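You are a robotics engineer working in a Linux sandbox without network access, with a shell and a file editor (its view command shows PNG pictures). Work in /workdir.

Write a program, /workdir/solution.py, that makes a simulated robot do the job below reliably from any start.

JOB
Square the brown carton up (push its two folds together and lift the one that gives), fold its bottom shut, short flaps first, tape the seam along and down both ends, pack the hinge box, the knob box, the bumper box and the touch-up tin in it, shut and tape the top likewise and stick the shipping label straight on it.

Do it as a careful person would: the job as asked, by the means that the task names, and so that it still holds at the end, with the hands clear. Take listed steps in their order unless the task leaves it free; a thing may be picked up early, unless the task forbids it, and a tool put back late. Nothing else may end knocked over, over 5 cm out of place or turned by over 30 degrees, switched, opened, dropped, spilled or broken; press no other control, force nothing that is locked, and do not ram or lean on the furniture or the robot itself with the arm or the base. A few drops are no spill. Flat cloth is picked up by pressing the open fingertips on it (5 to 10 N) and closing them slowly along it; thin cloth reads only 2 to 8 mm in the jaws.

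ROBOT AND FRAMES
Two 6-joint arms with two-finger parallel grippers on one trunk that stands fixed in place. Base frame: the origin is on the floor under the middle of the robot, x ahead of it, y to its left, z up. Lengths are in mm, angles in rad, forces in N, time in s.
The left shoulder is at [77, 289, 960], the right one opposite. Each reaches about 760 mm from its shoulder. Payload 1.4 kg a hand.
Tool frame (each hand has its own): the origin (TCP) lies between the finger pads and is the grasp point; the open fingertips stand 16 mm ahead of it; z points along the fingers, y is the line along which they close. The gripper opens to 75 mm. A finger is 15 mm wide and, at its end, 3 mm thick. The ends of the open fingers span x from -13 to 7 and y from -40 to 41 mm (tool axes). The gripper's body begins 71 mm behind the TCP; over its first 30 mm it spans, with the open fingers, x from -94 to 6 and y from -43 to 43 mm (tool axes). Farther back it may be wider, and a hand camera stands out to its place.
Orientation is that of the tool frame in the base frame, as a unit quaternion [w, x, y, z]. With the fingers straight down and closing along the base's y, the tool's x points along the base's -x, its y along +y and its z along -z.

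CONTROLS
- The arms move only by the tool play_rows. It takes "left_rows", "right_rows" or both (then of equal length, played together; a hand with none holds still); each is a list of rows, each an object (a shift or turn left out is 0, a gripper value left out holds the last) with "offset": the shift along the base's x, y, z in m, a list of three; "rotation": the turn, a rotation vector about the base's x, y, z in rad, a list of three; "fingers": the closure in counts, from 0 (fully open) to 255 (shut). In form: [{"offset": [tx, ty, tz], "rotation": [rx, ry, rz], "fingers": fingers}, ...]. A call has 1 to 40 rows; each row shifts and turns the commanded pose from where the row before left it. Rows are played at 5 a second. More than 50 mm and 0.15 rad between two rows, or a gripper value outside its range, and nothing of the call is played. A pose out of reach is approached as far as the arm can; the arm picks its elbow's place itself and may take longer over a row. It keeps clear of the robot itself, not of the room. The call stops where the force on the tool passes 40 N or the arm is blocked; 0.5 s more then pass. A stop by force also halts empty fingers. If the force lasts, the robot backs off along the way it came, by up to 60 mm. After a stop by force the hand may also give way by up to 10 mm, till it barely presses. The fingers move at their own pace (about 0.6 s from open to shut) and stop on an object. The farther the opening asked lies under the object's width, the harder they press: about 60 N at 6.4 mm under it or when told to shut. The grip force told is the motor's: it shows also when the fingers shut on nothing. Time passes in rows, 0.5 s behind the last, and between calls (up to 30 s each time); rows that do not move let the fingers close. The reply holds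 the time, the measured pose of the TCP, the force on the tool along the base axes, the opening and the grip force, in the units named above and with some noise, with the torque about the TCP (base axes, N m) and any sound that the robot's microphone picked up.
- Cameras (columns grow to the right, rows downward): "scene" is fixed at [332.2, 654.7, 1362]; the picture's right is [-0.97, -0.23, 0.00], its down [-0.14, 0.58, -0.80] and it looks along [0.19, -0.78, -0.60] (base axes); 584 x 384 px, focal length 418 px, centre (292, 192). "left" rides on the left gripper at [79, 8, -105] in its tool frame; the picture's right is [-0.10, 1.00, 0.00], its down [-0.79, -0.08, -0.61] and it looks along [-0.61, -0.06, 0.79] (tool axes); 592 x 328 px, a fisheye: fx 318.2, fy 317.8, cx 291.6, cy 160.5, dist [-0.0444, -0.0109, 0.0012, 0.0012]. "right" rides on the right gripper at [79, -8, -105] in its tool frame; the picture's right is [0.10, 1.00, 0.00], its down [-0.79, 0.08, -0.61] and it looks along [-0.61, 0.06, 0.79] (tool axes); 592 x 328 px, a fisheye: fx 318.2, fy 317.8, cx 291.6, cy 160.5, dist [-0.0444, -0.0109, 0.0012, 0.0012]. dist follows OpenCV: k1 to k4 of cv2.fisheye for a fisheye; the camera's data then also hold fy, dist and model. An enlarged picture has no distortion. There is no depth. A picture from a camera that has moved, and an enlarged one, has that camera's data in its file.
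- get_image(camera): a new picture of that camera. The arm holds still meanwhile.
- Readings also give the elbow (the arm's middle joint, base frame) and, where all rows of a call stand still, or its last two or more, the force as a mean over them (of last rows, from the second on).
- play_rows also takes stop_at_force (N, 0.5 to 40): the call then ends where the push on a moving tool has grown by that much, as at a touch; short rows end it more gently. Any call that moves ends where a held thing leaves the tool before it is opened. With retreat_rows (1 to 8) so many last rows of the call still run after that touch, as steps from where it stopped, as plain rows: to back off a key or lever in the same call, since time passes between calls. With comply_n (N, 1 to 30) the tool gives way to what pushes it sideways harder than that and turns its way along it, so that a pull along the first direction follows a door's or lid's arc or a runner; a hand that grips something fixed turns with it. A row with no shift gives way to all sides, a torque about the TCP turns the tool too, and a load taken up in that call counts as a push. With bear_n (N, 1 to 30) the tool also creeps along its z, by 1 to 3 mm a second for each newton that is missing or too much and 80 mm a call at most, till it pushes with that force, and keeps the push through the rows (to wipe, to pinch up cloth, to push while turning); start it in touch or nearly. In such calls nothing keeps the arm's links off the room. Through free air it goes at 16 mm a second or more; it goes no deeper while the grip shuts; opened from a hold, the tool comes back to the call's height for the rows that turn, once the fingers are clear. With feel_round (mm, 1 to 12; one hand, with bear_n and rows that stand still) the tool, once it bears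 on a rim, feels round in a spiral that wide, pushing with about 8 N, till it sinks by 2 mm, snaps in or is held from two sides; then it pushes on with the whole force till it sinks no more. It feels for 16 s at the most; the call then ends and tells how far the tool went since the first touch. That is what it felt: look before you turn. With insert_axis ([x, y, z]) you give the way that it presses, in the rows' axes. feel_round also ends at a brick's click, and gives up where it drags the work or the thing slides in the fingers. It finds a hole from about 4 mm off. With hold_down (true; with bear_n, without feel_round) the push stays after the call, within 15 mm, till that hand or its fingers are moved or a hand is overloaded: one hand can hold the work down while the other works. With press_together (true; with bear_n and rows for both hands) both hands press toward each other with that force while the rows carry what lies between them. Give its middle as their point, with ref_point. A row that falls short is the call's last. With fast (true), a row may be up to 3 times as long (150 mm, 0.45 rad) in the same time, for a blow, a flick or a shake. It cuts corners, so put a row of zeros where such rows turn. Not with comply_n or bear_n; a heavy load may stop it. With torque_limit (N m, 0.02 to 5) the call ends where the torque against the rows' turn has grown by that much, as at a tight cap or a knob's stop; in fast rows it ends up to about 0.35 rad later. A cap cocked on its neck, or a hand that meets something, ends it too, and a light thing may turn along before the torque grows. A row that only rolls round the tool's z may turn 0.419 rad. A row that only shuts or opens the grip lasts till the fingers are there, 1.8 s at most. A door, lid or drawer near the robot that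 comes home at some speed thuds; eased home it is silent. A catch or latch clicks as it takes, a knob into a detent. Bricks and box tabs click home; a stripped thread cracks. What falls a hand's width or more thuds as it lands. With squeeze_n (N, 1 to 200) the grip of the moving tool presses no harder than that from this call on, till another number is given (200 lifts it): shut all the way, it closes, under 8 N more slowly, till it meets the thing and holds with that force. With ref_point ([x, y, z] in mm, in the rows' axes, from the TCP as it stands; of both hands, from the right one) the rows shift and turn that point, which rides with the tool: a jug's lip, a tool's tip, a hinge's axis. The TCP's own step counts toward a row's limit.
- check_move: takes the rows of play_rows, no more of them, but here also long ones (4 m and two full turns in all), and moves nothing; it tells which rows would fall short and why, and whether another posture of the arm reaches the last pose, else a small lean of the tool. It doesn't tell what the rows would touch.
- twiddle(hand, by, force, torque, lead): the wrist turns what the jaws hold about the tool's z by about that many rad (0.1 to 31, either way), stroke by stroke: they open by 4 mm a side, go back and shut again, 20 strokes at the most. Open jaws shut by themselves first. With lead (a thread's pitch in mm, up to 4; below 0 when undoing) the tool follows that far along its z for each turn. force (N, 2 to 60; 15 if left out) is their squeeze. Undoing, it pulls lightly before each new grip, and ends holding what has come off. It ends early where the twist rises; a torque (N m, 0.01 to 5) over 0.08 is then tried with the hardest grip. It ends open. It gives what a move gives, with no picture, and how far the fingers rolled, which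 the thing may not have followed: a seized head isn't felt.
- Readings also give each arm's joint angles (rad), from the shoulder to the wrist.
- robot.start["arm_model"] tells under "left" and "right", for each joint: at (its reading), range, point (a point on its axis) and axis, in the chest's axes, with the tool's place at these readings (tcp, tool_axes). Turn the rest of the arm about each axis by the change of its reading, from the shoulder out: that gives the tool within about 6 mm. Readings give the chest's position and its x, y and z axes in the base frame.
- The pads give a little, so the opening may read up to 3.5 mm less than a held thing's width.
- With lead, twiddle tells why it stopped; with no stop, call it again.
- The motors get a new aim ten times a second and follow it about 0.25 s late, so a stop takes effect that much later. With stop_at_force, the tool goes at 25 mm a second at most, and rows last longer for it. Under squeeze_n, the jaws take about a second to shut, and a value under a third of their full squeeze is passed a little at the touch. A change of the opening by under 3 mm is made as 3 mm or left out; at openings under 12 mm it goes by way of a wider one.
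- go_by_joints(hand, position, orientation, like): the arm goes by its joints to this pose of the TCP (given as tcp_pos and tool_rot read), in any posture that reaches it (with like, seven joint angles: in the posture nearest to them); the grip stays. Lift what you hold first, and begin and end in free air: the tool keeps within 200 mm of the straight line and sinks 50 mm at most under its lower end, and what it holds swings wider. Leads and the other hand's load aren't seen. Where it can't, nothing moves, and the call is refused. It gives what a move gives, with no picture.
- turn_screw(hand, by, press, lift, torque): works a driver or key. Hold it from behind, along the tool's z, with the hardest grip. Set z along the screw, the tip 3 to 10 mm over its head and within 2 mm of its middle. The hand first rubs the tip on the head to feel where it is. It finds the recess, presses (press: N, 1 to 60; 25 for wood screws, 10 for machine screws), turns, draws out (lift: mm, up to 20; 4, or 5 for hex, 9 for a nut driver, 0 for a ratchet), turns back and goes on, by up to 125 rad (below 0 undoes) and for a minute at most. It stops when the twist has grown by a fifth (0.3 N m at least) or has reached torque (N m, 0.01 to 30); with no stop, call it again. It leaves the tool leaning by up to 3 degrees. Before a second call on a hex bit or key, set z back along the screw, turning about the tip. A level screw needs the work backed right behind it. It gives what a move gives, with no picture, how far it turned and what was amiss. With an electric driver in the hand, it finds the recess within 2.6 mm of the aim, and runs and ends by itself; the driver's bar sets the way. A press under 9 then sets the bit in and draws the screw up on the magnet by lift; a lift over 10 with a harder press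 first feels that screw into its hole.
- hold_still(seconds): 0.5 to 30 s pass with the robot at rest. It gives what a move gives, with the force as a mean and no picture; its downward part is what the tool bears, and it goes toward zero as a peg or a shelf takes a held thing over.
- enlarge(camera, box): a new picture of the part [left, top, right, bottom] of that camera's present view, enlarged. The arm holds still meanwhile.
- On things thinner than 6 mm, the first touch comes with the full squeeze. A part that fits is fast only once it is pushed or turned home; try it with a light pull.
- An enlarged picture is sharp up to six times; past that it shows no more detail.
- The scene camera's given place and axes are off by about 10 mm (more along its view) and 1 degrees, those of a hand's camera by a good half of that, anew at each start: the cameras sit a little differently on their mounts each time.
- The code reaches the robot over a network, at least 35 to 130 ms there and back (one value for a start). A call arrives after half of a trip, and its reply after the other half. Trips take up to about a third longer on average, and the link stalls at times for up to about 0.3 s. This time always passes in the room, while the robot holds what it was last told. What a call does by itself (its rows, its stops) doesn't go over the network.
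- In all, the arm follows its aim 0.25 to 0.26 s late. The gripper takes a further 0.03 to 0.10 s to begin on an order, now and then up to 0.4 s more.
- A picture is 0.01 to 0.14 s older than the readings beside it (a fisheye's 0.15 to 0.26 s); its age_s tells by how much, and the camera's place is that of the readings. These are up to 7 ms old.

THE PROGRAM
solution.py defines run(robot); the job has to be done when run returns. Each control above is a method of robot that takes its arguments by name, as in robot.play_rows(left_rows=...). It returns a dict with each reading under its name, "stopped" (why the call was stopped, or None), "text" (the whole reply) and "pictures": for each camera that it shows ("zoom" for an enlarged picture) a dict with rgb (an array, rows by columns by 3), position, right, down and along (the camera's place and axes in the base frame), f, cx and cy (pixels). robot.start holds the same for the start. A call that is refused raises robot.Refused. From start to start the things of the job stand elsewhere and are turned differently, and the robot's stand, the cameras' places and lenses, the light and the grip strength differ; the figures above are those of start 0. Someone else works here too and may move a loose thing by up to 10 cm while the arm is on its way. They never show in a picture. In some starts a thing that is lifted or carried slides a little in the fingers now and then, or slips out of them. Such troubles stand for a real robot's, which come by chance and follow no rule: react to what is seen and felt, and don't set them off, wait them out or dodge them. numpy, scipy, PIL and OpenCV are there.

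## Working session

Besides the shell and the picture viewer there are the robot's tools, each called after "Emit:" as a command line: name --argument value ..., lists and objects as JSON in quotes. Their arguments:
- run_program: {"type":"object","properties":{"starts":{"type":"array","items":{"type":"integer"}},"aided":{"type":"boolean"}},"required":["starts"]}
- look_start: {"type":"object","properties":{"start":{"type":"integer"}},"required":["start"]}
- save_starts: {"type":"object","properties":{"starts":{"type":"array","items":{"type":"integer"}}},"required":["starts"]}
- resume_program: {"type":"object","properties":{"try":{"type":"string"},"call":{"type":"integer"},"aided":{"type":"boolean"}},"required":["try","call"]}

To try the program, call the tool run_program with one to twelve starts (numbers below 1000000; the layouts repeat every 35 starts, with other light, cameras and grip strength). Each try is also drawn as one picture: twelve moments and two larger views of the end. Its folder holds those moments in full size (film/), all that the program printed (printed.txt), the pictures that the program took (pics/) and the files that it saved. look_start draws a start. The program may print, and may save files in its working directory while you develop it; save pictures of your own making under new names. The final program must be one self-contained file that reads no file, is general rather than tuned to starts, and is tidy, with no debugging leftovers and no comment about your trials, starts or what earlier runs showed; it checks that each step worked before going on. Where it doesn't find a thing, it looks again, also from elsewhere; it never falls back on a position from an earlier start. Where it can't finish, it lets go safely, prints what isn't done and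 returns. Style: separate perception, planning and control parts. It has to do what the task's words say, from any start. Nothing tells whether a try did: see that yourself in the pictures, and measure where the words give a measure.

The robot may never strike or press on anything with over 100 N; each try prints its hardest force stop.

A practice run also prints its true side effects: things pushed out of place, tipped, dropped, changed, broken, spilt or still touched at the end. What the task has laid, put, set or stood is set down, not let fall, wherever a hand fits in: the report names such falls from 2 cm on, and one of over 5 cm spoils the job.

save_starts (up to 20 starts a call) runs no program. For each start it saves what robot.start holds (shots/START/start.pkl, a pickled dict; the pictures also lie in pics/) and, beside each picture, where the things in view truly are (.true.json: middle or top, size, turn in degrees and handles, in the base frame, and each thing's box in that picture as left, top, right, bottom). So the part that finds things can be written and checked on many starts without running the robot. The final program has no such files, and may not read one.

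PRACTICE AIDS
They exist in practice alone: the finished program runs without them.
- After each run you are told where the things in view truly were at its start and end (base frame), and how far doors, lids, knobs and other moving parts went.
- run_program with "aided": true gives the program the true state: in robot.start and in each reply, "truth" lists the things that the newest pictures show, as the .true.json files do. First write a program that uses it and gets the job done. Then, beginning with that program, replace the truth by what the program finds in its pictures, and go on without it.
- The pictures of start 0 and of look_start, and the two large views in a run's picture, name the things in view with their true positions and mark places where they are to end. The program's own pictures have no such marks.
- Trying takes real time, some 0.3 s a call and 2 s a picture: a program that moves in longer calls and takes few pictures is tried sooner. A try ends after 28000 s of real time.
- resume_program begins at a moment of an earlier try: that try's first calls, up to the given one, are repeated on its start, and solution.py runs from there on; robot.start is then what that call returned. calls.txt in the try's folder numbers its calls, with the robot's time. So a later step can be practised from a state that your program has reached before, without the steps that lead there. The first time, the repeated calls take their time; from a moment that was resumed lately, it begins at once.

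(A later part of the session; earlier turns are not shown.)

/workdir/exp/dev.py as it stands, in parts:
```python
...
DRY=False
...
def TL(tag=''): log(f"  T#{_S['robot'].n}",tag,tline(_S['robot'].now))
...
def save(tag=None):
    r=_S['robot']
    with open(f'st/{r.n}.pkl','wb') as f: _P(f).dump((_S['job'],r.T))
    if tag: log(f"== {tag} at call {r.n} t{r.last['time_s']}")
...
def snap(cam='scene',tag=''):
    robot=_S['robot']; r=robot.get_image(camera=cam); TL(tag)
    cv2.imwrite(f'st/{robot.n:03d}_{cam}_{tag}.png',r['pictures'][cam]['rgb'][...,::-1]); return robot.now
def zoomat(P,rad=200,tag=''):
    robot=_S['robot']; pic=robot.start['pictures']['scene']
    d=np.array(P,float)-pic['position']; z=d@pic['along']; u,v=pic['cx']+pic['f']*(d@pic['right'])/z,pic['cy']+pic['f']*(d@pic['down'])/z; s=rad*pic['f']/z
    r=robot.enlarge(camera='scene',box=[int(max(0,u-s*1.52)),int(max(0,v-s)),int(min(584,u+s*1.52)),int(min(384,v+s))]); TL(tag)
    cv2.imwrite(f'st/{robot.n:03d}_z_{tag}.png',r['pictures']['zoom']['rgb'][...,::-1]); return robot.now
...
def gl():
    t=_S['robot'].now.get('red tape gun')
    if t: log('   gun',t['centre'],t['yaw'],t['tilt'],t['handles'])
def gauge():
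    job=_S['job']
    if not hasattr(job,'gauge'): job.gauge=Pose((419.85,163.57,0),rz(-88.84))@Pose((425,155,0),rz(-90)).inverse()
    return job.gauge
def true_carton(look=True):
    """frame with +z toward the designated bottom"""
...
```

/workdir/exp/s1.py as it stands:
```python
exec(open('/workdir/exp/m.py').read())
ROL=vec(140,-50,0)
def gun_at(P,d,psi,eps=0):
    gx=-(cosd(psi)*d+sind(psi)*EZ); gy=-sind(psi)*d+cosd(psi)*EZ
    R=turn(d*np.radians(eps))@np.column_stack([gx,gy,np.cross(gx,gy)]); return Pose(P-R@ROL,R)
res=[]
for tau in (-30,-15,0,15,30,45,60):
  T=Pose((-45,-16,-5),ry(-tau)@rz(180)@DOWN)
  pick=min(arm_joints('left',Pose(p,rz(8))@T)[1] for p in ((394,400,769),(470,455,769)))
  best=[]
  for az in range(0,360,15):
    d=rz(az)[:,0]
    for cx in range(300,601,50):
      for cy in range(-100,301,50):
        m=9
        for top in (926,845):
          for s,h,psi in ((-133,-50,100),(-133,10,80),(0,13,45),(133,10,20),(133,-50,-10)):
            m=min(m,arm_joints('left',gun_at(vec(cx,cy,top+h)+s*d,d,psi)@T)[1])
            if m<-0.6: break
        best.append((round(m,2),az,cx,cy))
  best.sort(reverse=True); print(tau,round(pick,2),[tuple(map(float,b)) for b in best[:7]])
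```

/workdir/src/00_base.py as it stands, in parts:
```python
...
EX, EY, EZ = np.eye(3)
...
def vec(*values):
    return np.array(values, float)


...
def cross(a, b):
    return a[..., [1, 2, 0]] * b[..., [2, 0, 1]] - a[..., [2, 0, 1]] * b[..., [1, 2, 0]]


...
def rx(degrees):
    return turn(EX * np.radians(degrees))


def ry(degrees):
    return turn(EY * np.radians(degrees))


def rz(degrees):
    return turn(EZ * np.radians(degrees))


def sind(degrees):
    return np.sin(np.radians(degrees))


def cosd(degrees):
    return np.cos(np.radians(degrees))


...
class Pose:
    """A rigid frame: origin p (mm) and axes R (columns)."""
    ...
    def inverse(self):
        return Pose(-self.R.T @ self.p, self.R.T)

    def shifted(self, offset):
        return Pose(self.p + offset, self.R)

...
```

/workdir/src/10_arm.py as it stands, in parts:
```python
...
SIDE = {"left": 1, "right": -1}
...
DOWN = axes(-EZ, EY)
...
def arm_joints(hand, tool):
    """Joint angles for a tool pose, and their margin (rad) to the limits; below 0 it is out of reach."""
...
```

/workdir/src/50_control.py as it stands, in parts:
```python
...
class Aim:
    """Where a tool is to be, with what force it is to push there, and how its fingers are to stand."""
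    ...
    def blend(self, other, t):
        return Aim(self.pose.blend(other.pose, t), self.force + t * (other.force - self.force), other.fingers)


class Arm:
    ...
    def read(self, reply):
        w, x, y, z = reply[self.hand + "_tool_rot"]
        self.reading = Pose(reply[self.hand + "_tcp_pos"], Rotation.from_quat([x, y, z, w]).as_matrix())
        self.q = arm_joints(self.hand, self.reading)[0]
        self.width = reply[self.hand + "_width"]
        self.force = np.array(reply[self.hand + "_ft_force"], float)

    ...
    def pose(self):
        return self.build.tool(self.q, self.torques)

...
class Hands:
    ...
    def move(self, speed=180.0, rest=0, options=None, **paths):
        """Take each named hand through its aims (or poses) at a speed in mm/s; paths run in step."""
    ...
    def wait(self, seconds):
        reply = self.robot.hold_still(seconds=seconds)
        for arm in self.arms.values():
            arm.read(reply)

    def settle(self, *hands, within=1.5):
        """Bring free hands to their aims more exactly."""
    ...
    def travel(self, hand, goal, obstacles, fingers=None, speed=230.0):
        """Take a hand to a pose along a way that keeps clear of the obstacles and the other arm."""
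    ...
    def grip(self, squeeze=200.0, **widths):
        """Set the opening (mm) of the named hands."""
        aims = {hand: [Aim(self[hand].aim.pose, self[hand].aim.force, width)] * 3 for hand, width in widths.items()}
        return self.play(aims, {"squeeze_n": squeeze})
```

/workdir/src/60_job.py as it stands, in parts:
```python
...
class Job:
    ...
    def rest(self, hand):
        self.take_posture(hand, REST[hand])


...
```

```bash
cd /workdir; cat > exp/s7.py <<'E'
exec(open('/workdir/exp/m.py').read())
# two-hand clamp, yaw from 90 to az
def tool(B,s,pitch,lean,roll,up): return B@Pose((0,s*123.7,up),ry(pitch)@rz(s*lean)@rx(-90*s)@DOWN@rz(s*roll))@Pose((-4,0,-16))
print(tool(Pose(),1,115,27,0,0).R)
for z,up in ((880,10),(797,30)):
  for x,y,az in ((400,30,35),(430,30,45),(530,30,55)):
    for h,s in SIDE.items():
        res=[]
        for pitch in range(0,181,15):
          for lean in (27,40):
            for roll in (0,):
                m=min(arm_joints(h,tool(Pose((x,y,z),rz(a-90)),s,pitch,lean,roll,up))[1] for a in (90,(90+az)/2,az))
                res.append((round(float(m),2),pitch,lean))
        print(z,x,az,h,sorted(res)[::-1][:5])
E
python3 exp/s7.py; cat exp/s3.py | head -40
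```

```text
[[ 0.38 -0.91 -0.19]
 [-0.45  0.   -0.89]
 [ 0.81  0.42 -0.41]]
880 400 35 left [(-0.44, 45, 40), (-0.47, 60, 40), (-0.48, 30, 40), (-0.57, 75, 40), (-0.68, 15, 40)]
880 400 35 right [(-0.34, 30, 27), (-0.51, 15, 40), (-0.58, 165, 40), (-0.61, 15, 27), (-0.63, 150, 40)]
880 430 45 left [(-0.24, 30, 40), (-0.28, 45, 40), (-0.32, 15, 40), (-0.36, 60, 40), (-0.47, 75, 40)]
880 430 45 right [(-0.26, 30, 27), (-0.27, 30, 40), (-0.29, 15, 40), (-0.35, 45, 27), (-0.47, 150, 40)]
880 530 55 left [(0.02, 0, 40), (-0.14, 15, 40), (-0.32, 30, 40), (-0.47, 45, 40), (-0.63, 60, 40)]
880 530 55 right [(0.06, 30, 27), (0.02, 30, 40), (-0.0, 15, 40), (-0.1, 15, 27), (-0.15, 45, 27)]
797 400 35 left [(-0.36, 45, 40), (-0.37, 30, 40), (-0.44, 60, 40), (-0.55, 75, 40), (-0.57, 15, 40)]
797 400 35 right [(-0.63, 150, 40), (-0.64, 45, 27), (-0.65, 120, 40), (-0.67, 135, 40), (-0.68, 30, 27)]
797 430 45 left [(-0.14, 30, 40), (-0.2, 45, 40), (-0.2, 15, 40), (-0.31, 60, 40), (-0.45, 75, 40)]
797 430 45 right [(-0.27, 30, 40), (-0.46, 45, 27), (-0.47, 150, 40), (-0.52, 45, 40), (-0.59, 60, 27)]
797 530 55 left [(-0.04, 0, 40), (-0.15, 15, 40), (-0.31, 30, 40), (-0.45, 45, 40), (-0.61, 60, 40)]
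797 530 55 right [(0.02, 30, 40), (-0.13, 30, 27), (-0.15, 45, 27), (-0.17, 45, 40), (-0.25, 15, 40)]
exec(open('/workdir/exp/s1.py').read().split('res=')[0])
GUN=np.vstack([spheres_along((-145,-16,0),(-35,-16,0),18,5),[(32,7,0,58),(140,-50,14,15),(140,-50,-14,15),(100,-30,0,30)]])
out=[]
for tau in (0,15,30):
  T=Pose((-50,-16,-3),ry(-tau)@rz(180)@DOWN)
  for az in range(0,180,15):
    d=rz(az)[:,0]
    for cx in range(400,551,50):
      for cy in range(0,201,50):
        m=9; S={}
        for top in (930,849):
          for s,h,psi in ((-145,-45,88),(-133,10,80),(-50,12,75),(0,12,50),(133,10,45),(140,-50,40),(140,-50,62)):
            G=gun_at(vec(cx,cy,top+h)+s*d,d,psi); q,mm=arm_joints('left',G@T); m=min(m,mm)
            if m<0.05: break
            S[top,s,psi]=np.vstack([arm_spheres('left',q,22),placed(G,GUN)])
          if m<0.05: break
        if m<0.05: continue
        res=[]
        for top in (930,849):
          for sh,keys in ((90,[k for k in S if k[0]==top and k[1]<=-50]),(-85,[k for k in S if k[0]==top and k[1]>=0])):
            L=np.vstack([S[k] for k in keys]); best=(-99,)
            for yaw in range(0,121,20):
              for pit in (30,45,60,75):
                for roll in (-90,0,90):
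                  R=rz(yaw)@ry(pit-90)@DOWN@rz(roll)
                  q,mm=arm_joints('right',at_tip(vec(cx,cy,top)+sh*d,R))
                  if mm<0.1: continue
                  A=arm_spheres('right',q,20)
                  if box_gap(A[A[:,3]>12],Pose((cx,cy,top-50),rz(az)),(244,174,100))<5: continue
                  best=max(best,(round(sphere_gap(A,L)),yaw,pit,roll))
            res.append(best)
        out.append((min(r[0] for r in res),round(float(m),2),tau,az,cx,cy,res))
print(len(out),sorted(set(o[3] for o in out)))
for o in sorted(out,key=lambda o:-min(o[0]/200,o[1]))[:8]: print(o)
for az in sorted(set(o[3] for o in out)):
    print(az,[o[:3]+o[4:6] for o in sorted([o for o in out if o[3]==az],key=lambda o:-min(o[0]/200,o[1]))[:4]])
```

```bash
cd /workdir; cat >> exp/dev.py <<'E'
ROL=vec(141,-50,0)
def gun_at(P,d,psi):
    gx=-(cosd(psi)*d+sind(psi)*EZ); gy=-sind(psi)*d+cosd(psi)*EZ
    R=np.column_stack([gx,gy,np.cross(gx,gy)]); return Pose(P-R@ROL,R)
def true_gun():
    r=_S['robot']; r.get_image(camera='scene'); t=r.T['red tape gun']; gl(); return gauge()@Pose(t['centre'],rz(t['yaw']))
E
cat > exp/e18.py <<'E'
def main(robot,job,H):
    Z=lambda t='': zoomat([430,40,900],190,t)
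    C=true_carton(); B=Pose(C.p,rz(C.yaw+180))
    job.obstacles['carton']=(C,(248,178,275))
    H.move(**{h:H[h].aim.pose.shifted((0,s*50,30)) for h,s in SIDE.items()})
    job.rest('right')
    pinch=lambda B,up=0: B@Pose((0,87,122+up),rz(180)@ry(-15)@DOWN)
    job.travel('left',pinch(B,45),50); H.settle('left',within=3); H.move(left=pinch(B),speed=80); H.grip(20,left=0)
    W=Pose((420,40,B.p[2]),rz(45))
    H.move(left=[pinch(B.blend(W,t),2) for t in np.linspace(0,1,7)],speed=80); H.settle('left'); H.grip(left=40); H.move(left=pinch(W,45),speed=100)
    C=true_carton(); B=W if DRY else Pose(C.p,rz(C.yaw+180)); Z(); job.obstacles['carton']=(B,(248,178,275)); save('yawed')
    def flap(a,r=58,out=0,f=0):
        res={}
        for h,s in SIDE.items():
            up=vec(0,-s*sind(a),cosd(a)); n=vec(0,s*cosd(a),sind(a)); t=np.interp(a,(0,90),(50,25))
            P=vec(s*15,s*86.8,50.7)+r*up+(1+out)*n
            res[h]=Aim(B@Pose(P,rx(-s*t)@DOWN)@Pose(-H[h].contact),B.R@(-f*n))
        return res
    def go(aa,**k): c=[flap(a,**k) for a in aa]; H.move(**{h:[x[h] for x in c] for h in SIDE},speed=90,rest=1); TL(str(aa[-1]))
    for h in SIDE: job.travel(h,flap(0,out=22)[h].pose,0)
    H.settle('left','right',within=3); Z()
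    go(range(0,91,15),f=2); go([90],f=5); go([90],f=8); Z(); H.wait(8); go(range(75,9,-15)); H.wait(1); TL(); save('creased')
    job.obstacles['carton']=(B.shifted((0,0,-20)),(248,178,240))
    for h in SIDE: job.rest(h)
    C=true_carton(); Z(); save('rest')
    G=true_gun(); N=Pose((-75,-16,-3),DOWN)
    job.travel('left',(G@N).shifted((0,0,90)),60); H.settle('left'); H.move(left=G@N,speed=80); H.grip(left=0); H.left.load=(N.inverse()([10,0,0]),4.0)
    G2=Pose((330,450,769),rz(-55))@Pose((50,16,0))
    H.move(left=[(G.blend(G2,t)@N).shifted((0,0,25)) for t in np.linspace(0,1,5)],speed=100); H.settle('left'); snap(); gl()
    H.move(left=G2@N,speed=50); H.left.load=(vec(0,0,0),0); H.grip(left=60); H.move(left=(G2@N).shifted((0,0,90)))
    G=G2 if DRY else true_gun(); save('parked')
    T=Pose((-55,-16,-3),rz(180)@DOWN)
    job.travel('left',(G@T).shifted((0,0,90)),60); H.settle('left'); snap('left'); H.move(left=G@T,speed=80); H.settle('left'); H.grip(left=0); H.left.load=(T.inverse()([10,0,0]),4.0); snap(); gl()
    H.move(left=(G@T).shifted((0,0,130)),speed=100); H.settle('left'); snap(); gl(); save('gun')
E
./mk e18 032_start8 134
```

```text
TIGHT (149, 'left') -0.12 0.58 0.34 1.11 1.66 1.30 -1.67 [ 365.  103. 1055.]
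TIGHT (150, 'right') -0.85 0.31 1.27 0.24 2.16 0.81 -0.68 [495. -58. 995.]
TIGHT (152, 'right') -0.85 0.31 1.27 0.24 2.16 0.81 -0.68 [495. -58. 995.]
TIGHT (153, 'right') -0.85 0.31 1.27 0.24 2.16 0.81 -0.68 [495. -58. 995.]
TIGHT (154, 'right') -0.85 0.31 1.27 0.24 2.16 0.81 -0.68 [495. -58. 995.]
TIGHT (156, 'right') -0.81 0.33 1.26 0.24 2.15 0.80 -0.66 [487. -50. 995.]
TIGHT (157, 'right') -0.36 0.55 1.22 0.24 1.81 1.13 -0.26 [434.   4. 942.]
TIGHT (158, 'right') -0.36 0.55 1.22 0.24 1.81 1.13 -0.26 [434.   4. 942.]
TIGHT (161, 'right') -0.7 0.38 1.23 0.24 2.07 0.84 -0.55 [468. -31. 994.]
TIGHT (164, 'right') -0.44 0.33 1.06 0.42 1.98 0.92 -0.50 [387. -98. 984.]
GAPS {}
dry ok, rows 271
```

```bash
cd /workdir; sed -i 's/t=np.interp(a,(0,90),(50,25))/t=np.interp(a,(0,90),(50 if s>0 else 22,22))/; s/Pose(P,rx(-s\*t)@DOWN)/Pose(P,rx(-s*t)@ry(0 if s>0 else -35)@DOWN)/; s/P=vec(s\*15,/P=vec(s*25,/; s/rz(180)@ry(-15)@DOWN/rx(-8)@rz(180)@ry(-5)@DOWN/' exp/e18.py;  ./mk e18 032_start8 134
```

```text
TIGHT (137, 'left') -0.09 0.91 0.61 0.78 1.62 1.62 -0.65 [ 340.    8. 1043.]
TIGHT (139, 'left') 0.0 0.91 0.57 0.90 1.53 1.62 -0.65 [ 340.    8. 1028.]
TIGHT (144, 'left') 0.06 0.67 0.21 1.34 1.48 1.46 -1.68 [ 358.  102. 1043.]
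TIGHT (146, 'left') 0.08 0.65 0.16 1.36 1.46 1.45 -1.57 [ 354.  111. 1056.]
GAPS {}
dry ok, rows 252
```

```bash
cd /workdir; sed -i 's/rx(-8)@rz(180)@ry(-5)@DOWN/rx(-3-up*.4)@rz(180)@ry(-10)@DOWN/' exp/e18.py;  ./mk e18 032_start8 134
```

```text
GAPS {}
dry ok, rows 254
```

Emit:
resume_program --try "032_start8" --call 134 --aided true

```text
start 8: the program ran to its end; ended at 406 s after 70 calls; force stops 0; side effects: parcel back bottom is still touched; parcel back top is still touched; parcel right top is still touched; parcel front top is still touched; parcel gun is still touched; picture: runs/033_start8/film.png
truly, at the start (base frame, mm): brown carton middle [425.0, 155.0, 742.0], turned -90.0 degrees; hinge box middle [325.0, -199.0, 762.0], turned -158.0 degrees; brown carton inside top [380.0, 155.0, 828.0], turned -90.0 degrees; knob box middle [343.0, -383.0, 765.0], turned -12.0 degrees; bumper box middle [368.0, -297.0, 754.0], turned 104.0 degrees; touch-up tin middle [454.0, -314.0, 758.0], turned -143.0 degrees; shipping label middle [615.0, -260.0, 815.0], turned -90.0 degrees; brown carton front bottom flap middle [331.0, 155.0, 742.0], turned to 0.0 degrees (shut 90.0, open 0.0); brown carton left bottom flap middle [335.0, 190.0, 749.0], turned to 0.0 degrees (shut 90.0, open 0.0); brown carton back bottom flap middle [331.0, -15.0, 752.0], turned to 0.0 degrees (shut 90.0, open 0.0); brown carton left wall middle [425.0, 190.0, 749.0], turned to 2.0 degrees (shut 90.0, open 0.0); brown carton back wall middle [425.0, -15.0, 752.0], turned to 178.0 degrees (shut 90.0, open 0.0); brown carton front top flap middle [519.0, 155.0, 742.0], turned to 0.0 degrees (shut 90.0, open 0.0); brown carton left top flap middle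 [515.0, 190.0, 749.0], turned to 0.0 degrees (shut 90.0, open 0.0); brown carton back top flap middle [519.0, -15.0, 752.0], turned to 0.0 degrees (shut 90.0, open 0.0); red tape gun middle [444.0, 402.0, 769.0], turned 5.0 degrees
truly, at the end (base frame, mm): brown carton middle [300.0, -151.0, 898.0], turned 177.0 degrees; hinge box middle [324.0, -227.0, 762.0], turned 177.0 degrees; brown carton inside top [310.0, -216.0, 970.0], turned 177.0 degrees; knob box middle [343.0, -383.0, 765.0], turned -12.0 degrees; shipping label middle [615.0, -260.0, 815.0], turned -90.0 degrees; brown carton back bottom flap middle [315.0, -279.0, 1046.0], turned to 1.4 degrees (shut 90.0, open 0.0); red tape gun middle [386.0, 409.0, 900.0], turned -55.0 degrees; brown carton back wall middle [297.0, -313.0, 961.0], turned to 92.0 degrees (shut 90.0, open 0.0); brown carton right bottom flap middle [231.0, -208.0, 997.0], turned to 75.9 degrees (shut 90.0, open 0.0); brown carton left bottom flap middle [389.0, -214.0, 968.0], turned to 73.9 degrees (shut 90.0, open 0.0); brown carton right wall middle [179.0, -225.0, 952.0], turned to 88.0 degrees (shut 90.0, open 0.0); brown carton back top flap middle [279.0, -345.0, 874.0], turned to 1.3 degrees (shut 90.0, open 0.0); brown carton front bottom flap middle [318.0, -118.0, 984.0], turned to 1.2 degrees (shut 90.0, open 0.0); brown carton right top flap middle [167.0, -257.0, 869.0], turned to 6.1 degrees (shut 90.0, open 0.0); brown carton left top flap middle [401.0, -270.0, 825.0], turned to -0.0 degrees (shut 90.0, open 0.0); brown carton front top flap middle [282.0, -182.0, 811.0], turned to -1.8 degrees (shut 90.0, open 0.0)
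truly, parts that move: brown carton front bottom flap turns from 90 (shut) to 0 (open) degrees: 0 at the start, -2.7 to 5.3 on the way, 1.2 at the end; brown carton left bottom flap turns from 90 (shut) to 0 (open) degrees: 0 at the start, 0 to 124.1 on the way, 73.9 at the end; brown carton back bottom flap turns from 90 (shut) to 0 (open) degrees: 0 at the start, -0.4 to 9.9 on the way, 1.4 at the end; brown carton left wall turns from 90 (shut) to 0 (open) degrees: 2 at the start, 2 to 89.8 on the way, 88 at the end; brown carton back wall turns from 90 (shut) to 0 (open) degrees: 178 at the start, 90.2 to 178 on the way, 92 at the end; brown carton front top flap turns from 90 (shut) to 0 (open) degrees: 0 at the start, -1.8 to 4.5 on the way, -1.8 at the end; brown carton left top flap turns from 90 (shut) to 0 (open) degrees: 0 at the start, 0 to 0 on the way, -0 at the end; brown carton back top flap turns from 90 (shut) to 0 (open) degrees: 0 at the start, 0 to 3.4 on the way, 1.3 at the end
```

```bash
cd /workdir; W=150 ./last 'T#|STOP|TEXT|==|ERR|  C|gun' 3 0.75
```

```text
runs/033_start8/
  C [426.9  10.2 876.3] x [   2. -100.   -0.] z [  0.1  -0.  100. ] BBF=-0 FBF=-0 LBF=75 RBF=76 FTF=2 LTF=-0 RTF=-0 BW=92 LW=88 RW=88 C=[342.0, 5.0, 8
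  C [416.9  28.2 876.2] x [-70.2 -71.2  -0.1] z [ -0.   -0.1 100. ] BBF=-0 FBF=-1 LBF=74 RBF=76 FTF=0 LTF=-0 BW=92 LW=88 RW=88 C=[361.0, 84.0, 876.0] 
  T#153  BBF=-0 FBF=-1 LBF=74 RBF=76 FTF=0 LTF=-0 RTF=-0 BW=92 LW=88 RW=88 C=[361.0, 84.0, 876.0] yaw -136.0 tilt 90
== yawed at call 153 t327.4
  T#159  BBF=-0 FBF=-1 LBF=74 RBF=76 BTF=0 FTF=0 BW=92 LW=88 RW=88 C=[361.0, 84.0, 876.0] yaw -136.0 tilt 90
  T#160 90 BBF=10 FBF=4 LBF=74 RBF=76 BTF=3 FTF=4 BW=90 LW=90 RW=90 C=[399.0, 90.0, 876.0] yaw -149.0 tilt 90
  T#161 90 BBF=10 FBF=5 LBF=74 RBF=76 BTF=3 FTF=4 BW=90 LW=90 RW=90 C=[399.0, 90.0, 876.0] yaw -149.0 tilt 90
  T#162 90 BBF=10 FBF=5 LBF=74 RBF=76 BTF=3 FTF=4 BW=90 LW=90 RW=90 C=[399.0, 90.0, 876.0] yaw -149.0 tilt 90
  T#163  BBF=10 FBF=5 LBF=74 RBF=76 BTF=3 FTF=4 BW=90 LW=90 RW=90 C=[399.0, 90.0, 876.0] yaw -149.0 tilt 90
  T#165 15 BBF=5 FBF=2 LBF=74 RBF=76 BTF=1 FTF=1 BW=91 LW=89 RW=89 C=[374.0, 87.0, 884.0] yaw -144.0 tilt 89
  T#166  BBF=5 FBF=2 LBF=74 RBF=76 BTF=1 FTF=0 BW=91 LW=89 RW=89 C=[374.0, 87.0, 883.0] yaw -144.0 tilt 89
== creased at call 166 t358.0
  C [ 303.1 -225.8  930.3] x [-98.    3.9  19.5] z [19.6 35.5 91.4] BBF=1 FBF=1 LBF=74 RBF=76 BTF=1 RTF=6 BW=92 LW=88 RW=88 C=[302.0, -151.0, 899.0] y
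  T#170  BBF=1 FBF=1 LBF=74 RBF=76 BTF=1 LTF=-0 RTF=6 BW=92 LW=88 RW=88 C=[302.0, -151.0, 899.0] yaw 177.0 tilt 69
== rest at call 170 t363.2
  T#184  BBF=1 FBF=1 LBF=74 RBF=76 BTF=1 RTF=6 BW=92 LW=88 RW=88 C=[301.0, -151.0, 898.0] yaw 177.0 tilt 69
   gun [383.0, 409.0, 794.0] -56.0 0 [[316.0, 476.0, 793.0]]
   gun [382.0, 408.0, 769.0] -55.0 0 [[315.0, 475.0, 769.0]]
== parked at call 188 t385.2
  T#194  BBF=1 FBF=1 LBF=74 RBF=76 BTF=1 LTF=-0 RTF=6 BW=92 RW=88 C=[300.0, -151.0, 898.0] yaw 177.0 tilt 69
  T#199  BBF=1 FBF=1 LBF=74 RBF=76 BTF=1 LTF=-0 RTF=6 BW=92 RW=88 C=[300.0, -151.0, 898.0] yaw 177.0 tilt 69
   gun [384.0, 410.0, 769.0] -56.0 0 [[317.0, 477.0, 769.0]]
  T#204  BBF=1 FBF=1 LBF=74 RBF=76 BTF=1 LTF=-0 RTF=6 BW=92 RW=88 C=[300.0, -151.0, 898.0] yaw 177.0 tilt 69
   gun [386.0, 409.0, 900.0] -55.0 0 [[318.0, 475.0, 899.0]]
== gun at call 204 t405.6
```

View /workdir/v/a.png

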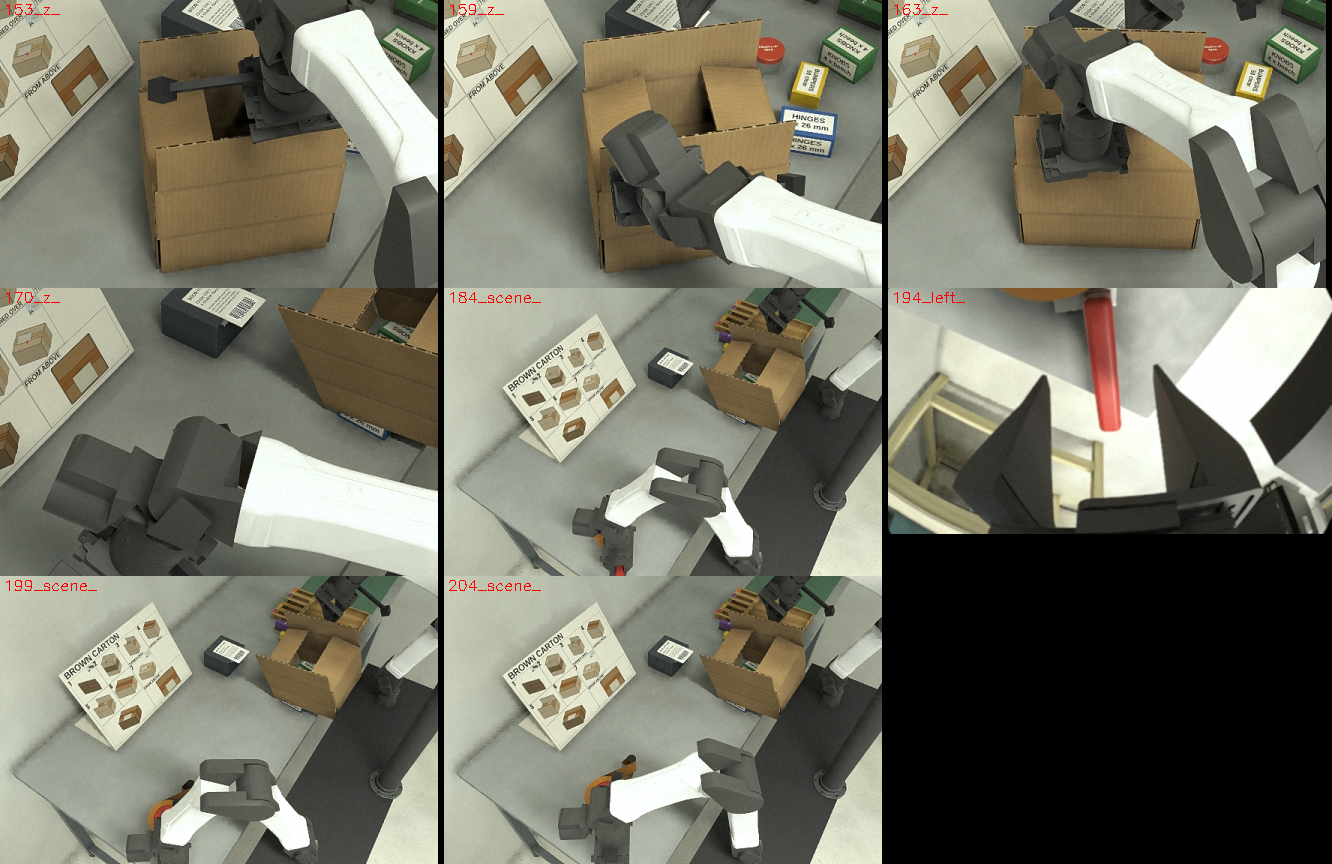

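```bash
cd /workdir
cat > exp/e19.py <<'E'
def main(robot,job,H):
    Z=lambda t='': zoomat([430,40,900],190,t)
    C=true_carton(); B=Pose(C.p,rz(C.yaw+180)); job.obstacles['carton']=(B,(248,178,275))
    def iron(up): return B@Pose((-60,46,49+up),ry(45)@DOWN)@Pose((9,0,-16))
    def flap(h,a,r=66,out=0,f=0):
        s=SIDE[h]; up=vec(0,-s*sind(a),cosd(a)); n=vec(0,s*cosd(a),sind(a)); t=np.interp(a,(0,90),(50 if s>0 else 22,25))
        P=vec(0,s*86.8,50.7)+r*up+(2+out)*n
        return Aim(B@Pose(P,rx(-s*t)@ry(0 if s>0 else -35)@DOWN)@Pose(-H[h].contact),B.R@(-f*n))
    H.right.contact=vec(6,2,16)
    def go(h,aa,**k): H.move(**{h:[flap(h,a,**k) for a in aa]},speed=90,rest=1); TL(str(aa[-1]))
    job.travel('right',flap('right',0,out=20).pose,0)
    job.travel('left',iron(110),0); H.settle('left','right',within=3); H.move(left=iron(40),speed=80); Z(); H.move(left=iron(-3),speed=50,rest=2); Z(); save('iron')
    go('right',range(0,46,15),f=1.5); go('right',range(60,91,15),f=2); go('right',[90],f=5); Z(); save('one')
    if not DRY and robot.T['back bottom flap']['now']<70: return
    H.move(left=iron(110),speed=100); C=true_carton(); B=Pose(C.p,rz(C.yaw+180))
    job.travel('left',flap('left',0,out=20).pose,0); H.settle('left',within=3)
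    go('left',range(0,91,15),f=2); go('left',[90],f=5); Z(); H.wait(8); save('two')
    if not DRY and robot.T['front bottom flap']['now']<70: return
    H.move(**{h:[flap(h,a) for a in (75,60,45,25)] for h in SIDE},speed=90); H.wait(1); TL()
    job.obstacles['carton']=(B.shifted((0,0,-15)),(248,178,240))
    for h in SIDE: job.rest(h)
    C=true_carton(); Z(); save('rest')
    G=true_gun(); N=Pose((-75,-16,-3),DOWN)
    job.travel('left',(G@N).shifted((0,0,90)),60); H.settle('left'); H.move(left=G@N,speed=80); H.grip(left=0); H.left.load=(N.inverse()([10,0,0]),4.0)
    G2=Pose((330,450,769),rz(-55))@Pose((50,16,0))
    H.move(left=[(G.blend(G2,t)@N).shifted((0,0,25)) for t in np.linspace(0,1,5)],speed=100)
    H.move(left=G2@N,speed=50); H.left.load=(vec(0,0,0),0); H.grip(left=60); H.move(left=(G2@N).shifted((0,0,90)))
    G=G2 if DRY else true_gun(); save('parked')
    T=Pose((-55,-16,-3),rz(180)@DOWN)
    job.travel('left',(G@T).shifted((0,0,90)),60); H.settle('left'); H.move(left=G@T,speed=80); H.settle('left'); H.grip(left=0); H.left.load=(T.inverse()([10,0,0]),4.0)
    H.move(left=(G@T).shifted((0,0,130)),speed=100); H.settle('left'); true_gun(); save('gun')
E
./mk e19 033_start8 153
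```

```text
TIGHT (155, 'left') -0.35 0.43 0.75 0.85 1.89 0.84 1.09 [ 345.   21. 1053.]
TIGHT (157, 'left') -0.35 0.43 0.75 0.85 1.89 0.84 1.09 [ 345.   21. 1053.]
TIGHT (158, 'left') -0.35 0.43 0.75 0.85 1.89 0.84 1.09 [ 345.   21. 1053.]
TIGHT (159, 'left') -0.35 0.43 0.75 0.85 1.89 0.84 1.09 [ 345.   21. 1053.]
TIGHT (160, 'left') -0.28 0.43 0.74 0.94 1.82 0.84 1.09 [ 345.   21. 1039.]
TIGHT (162, 'left') -0.02 0.43 0.73 1.21 1.56 0.84 1.09 [345.  21. 974.]
TIGHT (168, 'left') -0.35 0.43 0.75 0.85 1.89 0.84 1.09 [ 345.   21. 1053.]
TIGHT (169, 'left') -0.26 0.43 0.68 0.89 1.80 0.86 1.09 [ 348.   20. 1064.]
GAPS {}
dry ok, rows 241
```

```bash
cd /workdir; sed -i 's/def iron(up): .*/def iron(up): return B@Pose((-60,30-up*.2,49+up),rx(-np.interp(up,(0,40,110),(8,12,30)))@ry(45)@DOWN)@Pose((9,0,-16))/' exp/e19.py;  ./mk e19 033_start8 153
```

```text
GAPS {}
dry ok, rows 229
```

Emit:
resume_program --try "033_start8" --call 153 --aided true

```text
start 8: the program ran to its end; ended at 348 s after 15 calls; force stops 0; side effects: parcel back is still touched; parcel right bottom is still touched; parcel left bottom is still touched; parcel back bottom is still touched; picture: runs/034_start8/film.png
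truly, at the start (base frame, mm): brown carton middle [425.0, 155.0, 742.0], turned -90.0 degrees; hinge box middle [325.0, -199.0, 762.0], turned -158.0 degrees; brown carton inside top [380.0, 155.0, 828.0], turned -90.0 degrees; knob box middle [343.0, -383.0, 765.0], turned -12.0 degrees; bumper box middle [368.0, -297.0, 754.0], turned 104.0 degrees; touch-up tin middle [454.0, -314.0, 758.0], turned -143.0 degrees; shipping label middle [615.0, -260.0, 815.0], turned -90.0 degrees; brown carton front bottom flap middle [331.0, 155.0, 742.0], turned to 0.0 degrees (shut 90.0, open 0.0); brown carton left bottom flap middle [335.0, 190.0, 749.0], turned to 0.0 degrees (shut 90.0, open 0.0); brown carton back bottom flap middle [331.0, -15.0, 752.0], turned to 0.0 degrees (shut 90.0, open 0.0); brown carton left wall middle [425.0, 190.0, 749.0], turned to 2.0 degrees (shut 90.0, open 0.0); brown carton back wall middle [425.0, -15.0, 752.0], turned to 178.0 degrees (shut 90.0, open 0.0); brown carton front top flap middle [519.0, 155.0, 742.0], turned to 0.0 degrees (shut 90.0, open 0.0); brown carton left top flap middle [515.0, 190.0, 749.0], turned to 0.0 degrees (shut 90.0, open 0.0); brown carton back top flap middle [519.0, -15.0, 752.0], turned to 0.0 degrees (shut 90.0, open 0.0); red tape gun middle [444.0, 402.0, 769.0], turned 5.0 degrees
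truly, at the end (base frame, mm): brown carton middle [336.0, 141.0, 876.0], turned -146.0 degrees; hinge box middle [325.0, -199.0, 762.0], turned -158.0 degrees; brown carton inside top [384.0, 69.0, 921.0], turned -146.0 degrees; knob box middle [343.0, -383.0, 765.0], turned -12.0 degrees; bumper box middle [368.0, -297.0, 754.0], turned 104.0 degrees; touch-up tin middle [454.0, -314.0, 758.0], turned -143.0 degrees; shipping label middle [615.0, -260.0, 815.0], turned -90.0 degrees; brown carton back bottom flap middle [439.0, -1.0, 970.0], turned to -2.2 degrees (shut 90.0, open 0.0); brown carton right bottom flap middle [320.0, 28.0, 923.0], turned to 90.0 degrees (shut 90.0, open 0.0); brown carton back wall middle [438.0, 0.0, 876.0], turned to 87.9 degrees (shut 90.0, open 0.0); brown carton right wall middle [286.0, 3.0, 876.0], turned to 92.1 degrees (shut 90.0, open 0.0); brown carton left bottom flap middle [454.0, 113.0, 916.0], turned to 100.2 degrees (shut 90.0, open 0.0); brown carton front bottom flap middle [335.0, 141.0, 970.0], turned to -1.0 degrees (shut 90.0, open 0.0); brown carton back top flap middle [439.0, -2.0, 783.0], turned to -3.4 degrees (shut 90.0, open 0.0); brown carton left wall middle [488.0, 138.0, 876.0], turned to 92.1 degrees (shut 90.0, open 0.0); brown carton right top flap middle [285.0, 3.0, 786.0], turned to -0.0 degrees (shut 90.0, open 0.0)
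truly, parts that move: brown carton front bottom flap turns from 90 (shut) to 0 (open) degrees: 0 at the start, -2.7 to 0 on the way, -1 at the end; brown carton left bottom flap turns from 90 (shut) to 0 (open) degrees: 0 at the start, 0 to 100.8 on the way, 100.2 at the end; brown carton back bottom flap turns from 90 (shut) to 0 (open) degrees: 0 at the start, -2.2 to 3.8 on the way, -2.2 at the end; brown carton left wall turns from 90 (shut) to 0 (open) degrees: 2 at the start, 2 to 92.1 on the way, 92.1 at the end; brown carton back wall turns from 90 (shut) to 0 (open) degrees: 178 at the start, 87.9 to 178 on the way, 87.9 at the end; brown carton front top flap turns from 90 (shut) to 0 (open) degrees: 0 at the start, 0 to 3.9 on the way, 3.9 at the end; brown carton left top flap turns from 90 (shut) to 0 (open) degrees: 0 at the start, 0 to 0 on the way, -0 at the end; brown carton back top flap turns from 90 (shut) to 0 (open) degrees: 0 at the start, -3.8 to 0.2 on the way, -3.4 at the end
```

```bash
cd /workdir; W=150 ./last 'T#|STOP|TEXT|==|ERR|  C|gun' 3 0.75
```

```text
runs/034_start8/
  C [416.9  28.2 876.2] x [-70.2 -71.2  -0.1] z [ -0.   -0.1 100. ] BBF=-0 FBF=-1 LBF=74 RBF=76 FTF=0 LTF=-0 BW=92 LW=88 RW=88 C=[361.0, 84.0, 876.0] 
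  T#162  BBF=-0 FBF=-1 LBF=74 RBF=76 FTF=0 RTF=-0 BW=92 LW=88 RW=88 C=[361.0, 84.0, 876.0] yaw -136.0 tilt 90
  T#164  BBF=-0 FBF=-1 LBF=100 RBF=88 FTF=1 RTF=-0 BW=92 LW=88 RW=88 C=[359.0, 86.0, 876.0] yaw -136.0 tilt 90
== iron at call 164 t344.0
  T#165 45 BBF=4 FBF=-1 LBF=101 RBF=90 BTF=-0 FTF=4 RTF=-0 BW=88 LW=92 RW=92 C=[336.0, 116.0, 876.0] yaw -141.0 tilt 90
  T#166 90 BBF=-2 FBF=-1 LBF=100 RBF=90 BTF=-4 RTF=-0 BW=88 LW=92 RW=92 C=[336.0, 139.0, 876.0] yaw -146.0 tilt 90
  T#167 90 BBF=-2 FBF=-1 LBF=100 RBF=90 BTF=-3 RTF=-0 BW=88 LW=92 RW=92 C=[336.0, 141.0, 876.0] yaw -146.0 tilt 90
  T#168  BBF=-2 FBF=-1 LBF=100 RBF=90 BTF=-3 RTF=-0 BW=88 LW=92 RW=92 C=[336.0, 141.0, 876.0] yaw -146.0 tilt 90
== one at call 168 t348.2
```

View /workdir/v/a.png

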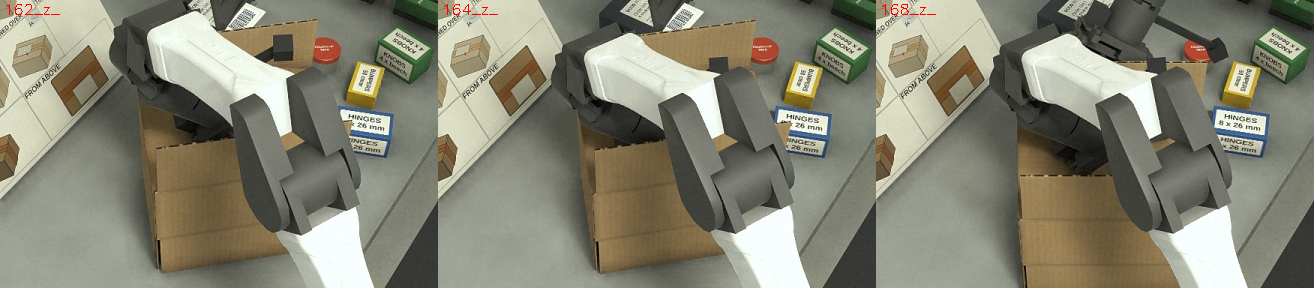

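```bash
cd /workdir
cat > exp/e20.py <<'E'
def main(robot,job,H):
    Z=lambda t='': zoomat([430,10,900],190,t)
    C=true_carton(); B=Pose(C.p,rz(C.yaw+89))
    job.obstacles['carton']=(C,(248,178,275))
    def flap(a,r=58,out=0,f=0):
        res={}
        for h,s in SIDE.items():
            up=vec(0,-s*sind(a),cosd(a)); n=vec(0,s*cosd(a),sind(a)); t=np.interp(a,(0,90,135),(55,20,2))
            P=vec(-35,s*121.8,47)+r*up+(3+out)*n
            res[h]=Aim(B@Pose(P,rx(-s*t)@ry(np.interp(a,(0,90,135),(-15,0,8)))@DOWN)@Pose(-H[h].contact),B.R@(-f*n))
        return res
    def go(aa,**k): c=[flap(a,**k) for a in aa]; H.move(**{h:[x[h] for x in c] for h in SIDE},speed=90,rest=1); TL(str(aa[-1]))
    go(range(45,91,15),f=2); go([105,120,135],f=3); go([150],f=3); go([158],f=3); H.wait(8); go(range(135,44,-15)); go([45],out=20); save('short')
    C=true_carton(); B=Pose(C.p,rz(C.yaw+180))
    def flap(a,r=62,out=0,f=0):
        res={}
        for h,s in SIDE.items():
            up=vec(0,-s*sind(a),cosd(a)); n=vec(0,s*cosd(a),sind(a))
            P=vec(0,s*86.8,50.7)+r*up+(2+out)*n
            R=rx(-np.interp(a,(0,90),(40,25)))@rz(180)@ry(-30)@DOWN if s>0 else rx(np.interp(a,(0,30),(8,0)))@ry(-45)@DOWN
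            res[h]=Aim(B@Pose(P,R)@Pose(-H[h].contact),B.R@(-f*n))
        return res
    for h in SIDE: H[h].contact=vec(4,0,16); job.travel(h,flap(0,out=22)[h].pose,0)
    H.settle('left','right',within=3); Z()
    go(range(0,46,15),f=3); go(range(60,91,15),f=3); go([90],f=5); go([90],f=8); Z(); H.wait(8); save('two')
    if not DRY and robot.T['front bottom flap']['now']<70: return
    go((75,60,45,25)); H.wait(1); TL(); save('creased')
    job.obstacles['carton']=(B.shifted((0,0,-15)),(248,178,240))
    C=true_carton(); B=Pose(C.p,rz(C.yaw+180)); W=Pose((420,40,B.p[2]),rz(45))
    def clamp(B,f,out=0): return {h:Aim(B@Pose((s*(123.7+out),0,25),rz(90+90*s)@ry(-25)@DOWN@rz(s*70))@Pose(-H[h].contact),B.R@vec(-s*f,0,0)) for h,s in SIDE.items()}
    for h in SIDE: H[h].contact=vec(0,0,16); job.travel(h,clamp(B,0,30)[h].pose,0)
    H.move(**clamp(B,0,8),speed=60); H.settle('left','right',within=3); H.move(**clamp(B,4,2),speed=40)
    c=[clamp(B.blend(W,t).shifted((0,0,3)),4,2) for t in np.linspace(0,1,7)]; H.move(**{h:[x[h] for x in c] for h in SIDE},speed=80,rest=2); H.move(**clamp(W,0,30),speed=60)
    job.obstacles['carton']=(W.shifted((0,0,-15)),(248,178,240)); true_carton(); Z(); save('yawed')
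    for h in SIDE: job.rest(h)
    C=true_carton(); Z(); save('rest')
    G=true_gun(); N=Pose((-75,-16,-3),DOWN)
    job.travel('left',(G@N).shifted((0,0,90)),60); H.settle('left'); H.move(left=G@N,speed=80); H.grip(left=0); H.left.load=(N.inverse()([10,0,0]),4.0)
    G2=Pose((330,450,769),rz(-55))@Pose((50,16,0))
    H.move(left=[(G.blend(G2,t)@N).shifted((0,0,25)) for t in np.linspace(0,1,5)],speed=100)
    H.move(left=G2@N,speed=50); H.left.load=(vec(0,0,0),0); H.grip(left=60); H.move(left=(G2@N).shifted((0,0,90)))
    G=G2 if DRY else true_gun(); save('parked')
    T=Pose((-55,-16,-3),rz(180)@DOWN)
    job.travel('left',(G@T).shifted((0,0,90)),60); H.settle('left'); H.move(left=G@T,speed=80); H.settle('left'); H.grip(left=0); H.left.load=(T.inverse()([10,0,0]),4.0)
    H.move(left=(G@T).shifted((0,0,130)),speed=100); H.settle('left'); true_gun(); save('gun')
E
./mk e20 032_start8 134
```

```text
TIGHT (157, 'left') -0.45 0.23 0.21 1.90 0.93 1.15 -2.51 [424. 171. 916.]
TIGHT (158, 'right') -0.46 0.26 0.33 1.78 0.94 1.14 -2.52 [ 430. -150.  916.]
TIGHT (159, 'left') -0.42 0.27 0.22 1.89 0.92 1.15 -2.48 [424. 160. 916.]
TIGHT (159, 'right') -0.43 0.29 0.33 1.77 0.93 1.14 -2.49 [ 430. -139.  916.]
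TIGHT (161, 'left') -0.37 0.31 0.23 1.88 0.90 1.16 -2.43 [424. 146. 916.]
TIGHT (161, 'right') -0.39 0.33 0.34 1.75 0.92 1.15 -2.45 [ 430. -125.  916.]
TIGHT (162, 'left') -1.07 0.21 0.66 1.24 1.40 1.16 -3.13 [488. 145. 919.]
TIGHT (162, 'right') -0.38 0.34 0.34 1.74 0.93 1.15 -2.44 [ 430. -122.  919.]
TIGHT (163, 'left') -0.79 0.20 1.01 0.64 1.77 1.21 2.85 [520. 140. 918.]
TIGHT (165, 'left') -0.62 0.14 1.12 0.37 1.90 1.23 2.68 [533. 160. 932.]
GAPS {}
dry ok, rows 313
```

```bash
cd /workdir; sed -i 's/Aim(B@Pose((s\*(123.7+out),0,25),rz(90+90\*s)@ry(-25)@DOWN@rz(s\*70))/Aim(Pose(B((s*(126+out),0,25)),rz((B.yaw-90)*.7)@rx(-s*27)@ry(-20 if s>0 else 0)@DOWN)/' exp/e20.py; ./mk e20 032_start8 134
```

```text
TIGHT (143, 'right') -0.42 0.40 1.12 0.24 1.55 0.79 -1.03 [ 540.    4. 1003.]
TIGHT (145, 'right') -0.42 0.40 1.12 0.24 1.55 0.79 -1.03 [ 540.    4. 1003.]
TIGHT (146, 'right') -0.42 0.40 1.12 0.24 1.55 0.79 -1.03 [ 540.    4. 1003.]
TIGHT (147, 'right') -0.42 0.40 1.12 0.24 1.55 0.79 -1.03 [ 540.    4. 1003.]
TIGHT (149, 'right') -0.36 0.41 1.12 0.24 1.55 0.79 -1.02 [ 529.    4. 1003.]
TIGHT (155, 'right') 0.02 0.45 0.97 0.45 1.36 0.85 -0.98 [490.   3. 998.]
TIGHT (158, 'right') 0.03 0.43 0.86 0.49 1.39 0.88 -0.91 [ 479.  -17. 1036.]
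GAPS {}
dry ok, rows 285
```

Emit:
resume_program --try "032_start8" --call 134 --aided true

```text
start 8: the program ran to its end; ended at 323 s after 10 calls; force stops 0; side effects: parcel front bottom is still touched; picture: runs/035_start8/film.png
truly, at the start (base frame, mm): brown carton middle [425.0, 155.0, 742.0], turned -90.0 degrees; hinge box middle [325.0, -199.0, 762.0], turned -158.0 degrees; brown carton inside top [380.0, 155.0, 828.0], turned -90.0 degrees; knob box middle [343.0, -383.0, 765.0], turned -12.0 degrees; bumper box middle [368.0, -297.0, 754.0], turned 104.0 degrees; touch-up tin middle [454.0, -314.0, 758.0], turned -143.0 degrees; shipping label middle [615.0, -260.0, 815.0], turned -90.0 degrees; brown carton front bottom flap middle [331.0, 155.0, 742.0], turned to 0.0 degrees (shut 90.0, open 0.0); brown carton left bottom flap middle [335.0, 190.0, 749.0], turned to 0.0 degrees (shut 90.0, open 0.0); brown carton back bottom flap middle [331.0, -15.0, 752.0], turned to 0.0 degrees (shut 90.0, open 0.0); brown carton left wall middle [425.0, 190.0, 749.0], turned to 2.0 degrees (shut 90.0, open 0.0); brown carton back wall middle [425.0, -15.0, 752.0], turned to 178.0 degrees (shut 90.0, open 0.0); brown carton front top flap middle [519.0, 155.0, 742.0], turned to 0.0 degrees (shut 90.0, open 0.0); brown carton left top flap middle [515.0, 190.0, 749.0], turned to 0.0 degrees (shut 90.0, open 0.0); brown carton back top flap middle [519.0, -15.0, 752.0], turned to 0.0 degrees (shut 90.0, open 0.0); red tape gun middle [444.0, 402.0, 769.0], turned 5.0 degrees
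truly, at the end (base frame, mm): brown carton middle [315.0, -14.0, 876.0], turned -81.0 degrees; hinge box middle [325.0, -199.0, 762.0], turned -158.0 degrees; brown carton inside top [401.0, 0.0, 921.0], turned -81.0 degrees; knob box middle [343.0, -383.0, 765.0], turned -12.0 degrees; bumper box middle [368.0, -297.0, 754.0], turned 104.0 degrees; touch-up tin middle [454.0, -314.0, 758.0], turned -143.0 degrees; shipping label middle [615.0, -260.0, 815.0], turned -90.0 degrees; brown carton front bottom flap middle [315.0, -14.0, 970.0], turned to -0.6 degrees (shut 90.0, open 0.0); brown carton right bottom flap middle [416.0, -81.0, 920.0], turned to 94.9 degrees (shut 90.0, open 0.0); brown carton right wall middle [421.0, -124.0, 876.0], turned to 87.7 degrees (shut 90.0, open 0.0); brown carton left bottom flap middle [387.0, 74.0, 920.0], turned to 94.6 degrees (shut 90.0, open 0.0); brown carton back bottom flap middle [487.0, 7.0, 970.0], turned to 0.4 degrees (shut 90.0, open 0.0); brown carton left wall middle [382.0, 117.0, 876.0], turned to 87.7 degrees (shut 90.0, open 0.0); brown carton back wall middle [488.0, 7.0, 876.0], turned to 92.3 degrees (shut 90.0, open 0.0); brown carton right top flap middle [421.0, -124.0, 787.0], turned to -0.0 degrees (shut 90.0, open 0.0); brown carton front top flap middle [316.0, -14.0, 783.0], turned to 0.6 degrees (shut 90.0, open 0.0)
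truly, parts that move: brown carton front bottom flap turns from 90 (shut) to 0 (open) degrees: 0 at the start, -0.6 to 0 on the way, -0.6 at the end; brown carton left bottom flap turns from 90 (shut) to 0 (open) degrees: 0 at the start, 0 to 156 on the way, 94.6 at the end; brown carton back bottom flap turns from 90 (shut) to 0 (open) degrees: 0 at the start, -0.3 to 0.4 on the way, 0.4 at the end; brown carton left wall turns from 90 (shut) to 0 (open) degrees: 2 at the start, 2 to 88 on the way, 87.7 at the end; brown carton back wall turns from 90 (shut) to 0 (open) degrees: 178 at the start, 92 to 178 on the way, 92.3 at the end; brown carton front top flap turns from 90 (shut) to 0 (open) degrees: 0 at the start, 0 to 1.8 on the way, 0.6 at the end; brown carton left top flap turns from 90 (shut) to 0 (open) degrees: 0 at the start, 0 to 0 on the way, -0 at the end; brown carton back top flap turns from 90 (shut) to 0 (open) degrees: 0 at the start, 0 to 0 on the way, 0 at the end
```

```bash
cd /workdir; W=150 ./last 'T#|STOP|TEXT|==|ERR|  C|gun' 3 0.75
```

```text
runs/035_start8/
  C [427.   10.2 876.3] x [   2. -100.    0.] z [  0.   0. 100.] BBF=-0 FBF=-0 LBF=75 RBF=76 LTF=-0 RTF=-0 BW=92 LW=88 RW=88 C=[342.0, 5.0, 876.0] yaw
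  T#136 90 BBF=-0 FBF=-0 LBF=92 RBF=94 LTF=-0 RTF=-0 BW=92 LW=88 RW=88 C=[342.0, 5.0, 876.0] yaw -90.0 tilt 90
  T#137 135 FBF=-0 LBF=136 RBF=139 FTF=2 LTF=-0 RTF=-0 BW=92 LW=88 RW=88 C=[343.0, 5.0, 876.0] yaw -90.0 tilt 90
  TEXT 138 the left forearm leant on something, up to 6 N
  T#138 150 FBF=-0 LBF=150 RBF=150 FTF=2 LTF=-0 RTF=-0 BW=92 LW=88 RW=88 C=[341.0, 5.0, 876.0] yaw -91.0 tilt 90
  T#139 158 FBF=0 LBF=155 RBF=155 FTF=1 LTF=-0 RTF=-0 BW=92 LW=88 RW=88 C=[342.0, 6.0, 876.0] yaw -91.0 tilt 90
  T#141 45 BBF=0 FBF=0 LBF=95 RBF=95 LTF=-0 RTF=-0 BW=92 LW=88 RW=88 C=[344.0, 6.0, 876.0] yaw -91.0 tilt 90
  T#142 45 BBF=0 FBF=0 LBF=95 RBF=95 LTF=-0 RTF=-0 BW=92 LW=88 RW=88 C=[344.0, 6.0, 876.0] yaw -91.0 tilt 90
== short at call 142 t319.2
  C [429.    9.7 876.3] x [  -0.4 -100.    -0. ] z [ -0.  -0. 100.] BBF=0 FBF=0 LBF=95 RBF=95 LTF=-0 RTF=-0 BW=92 LW=88 RW=88 C=[344.0, 6.0, 876.0] ya
ERROR t=vec(4,0,16); job.travel(h,flap(0,out=22)[h].pose,0)
```

View /workdir/v/a.png

```text
The path /workdir/v/a.png does not exist. Please provide a valid path.
```

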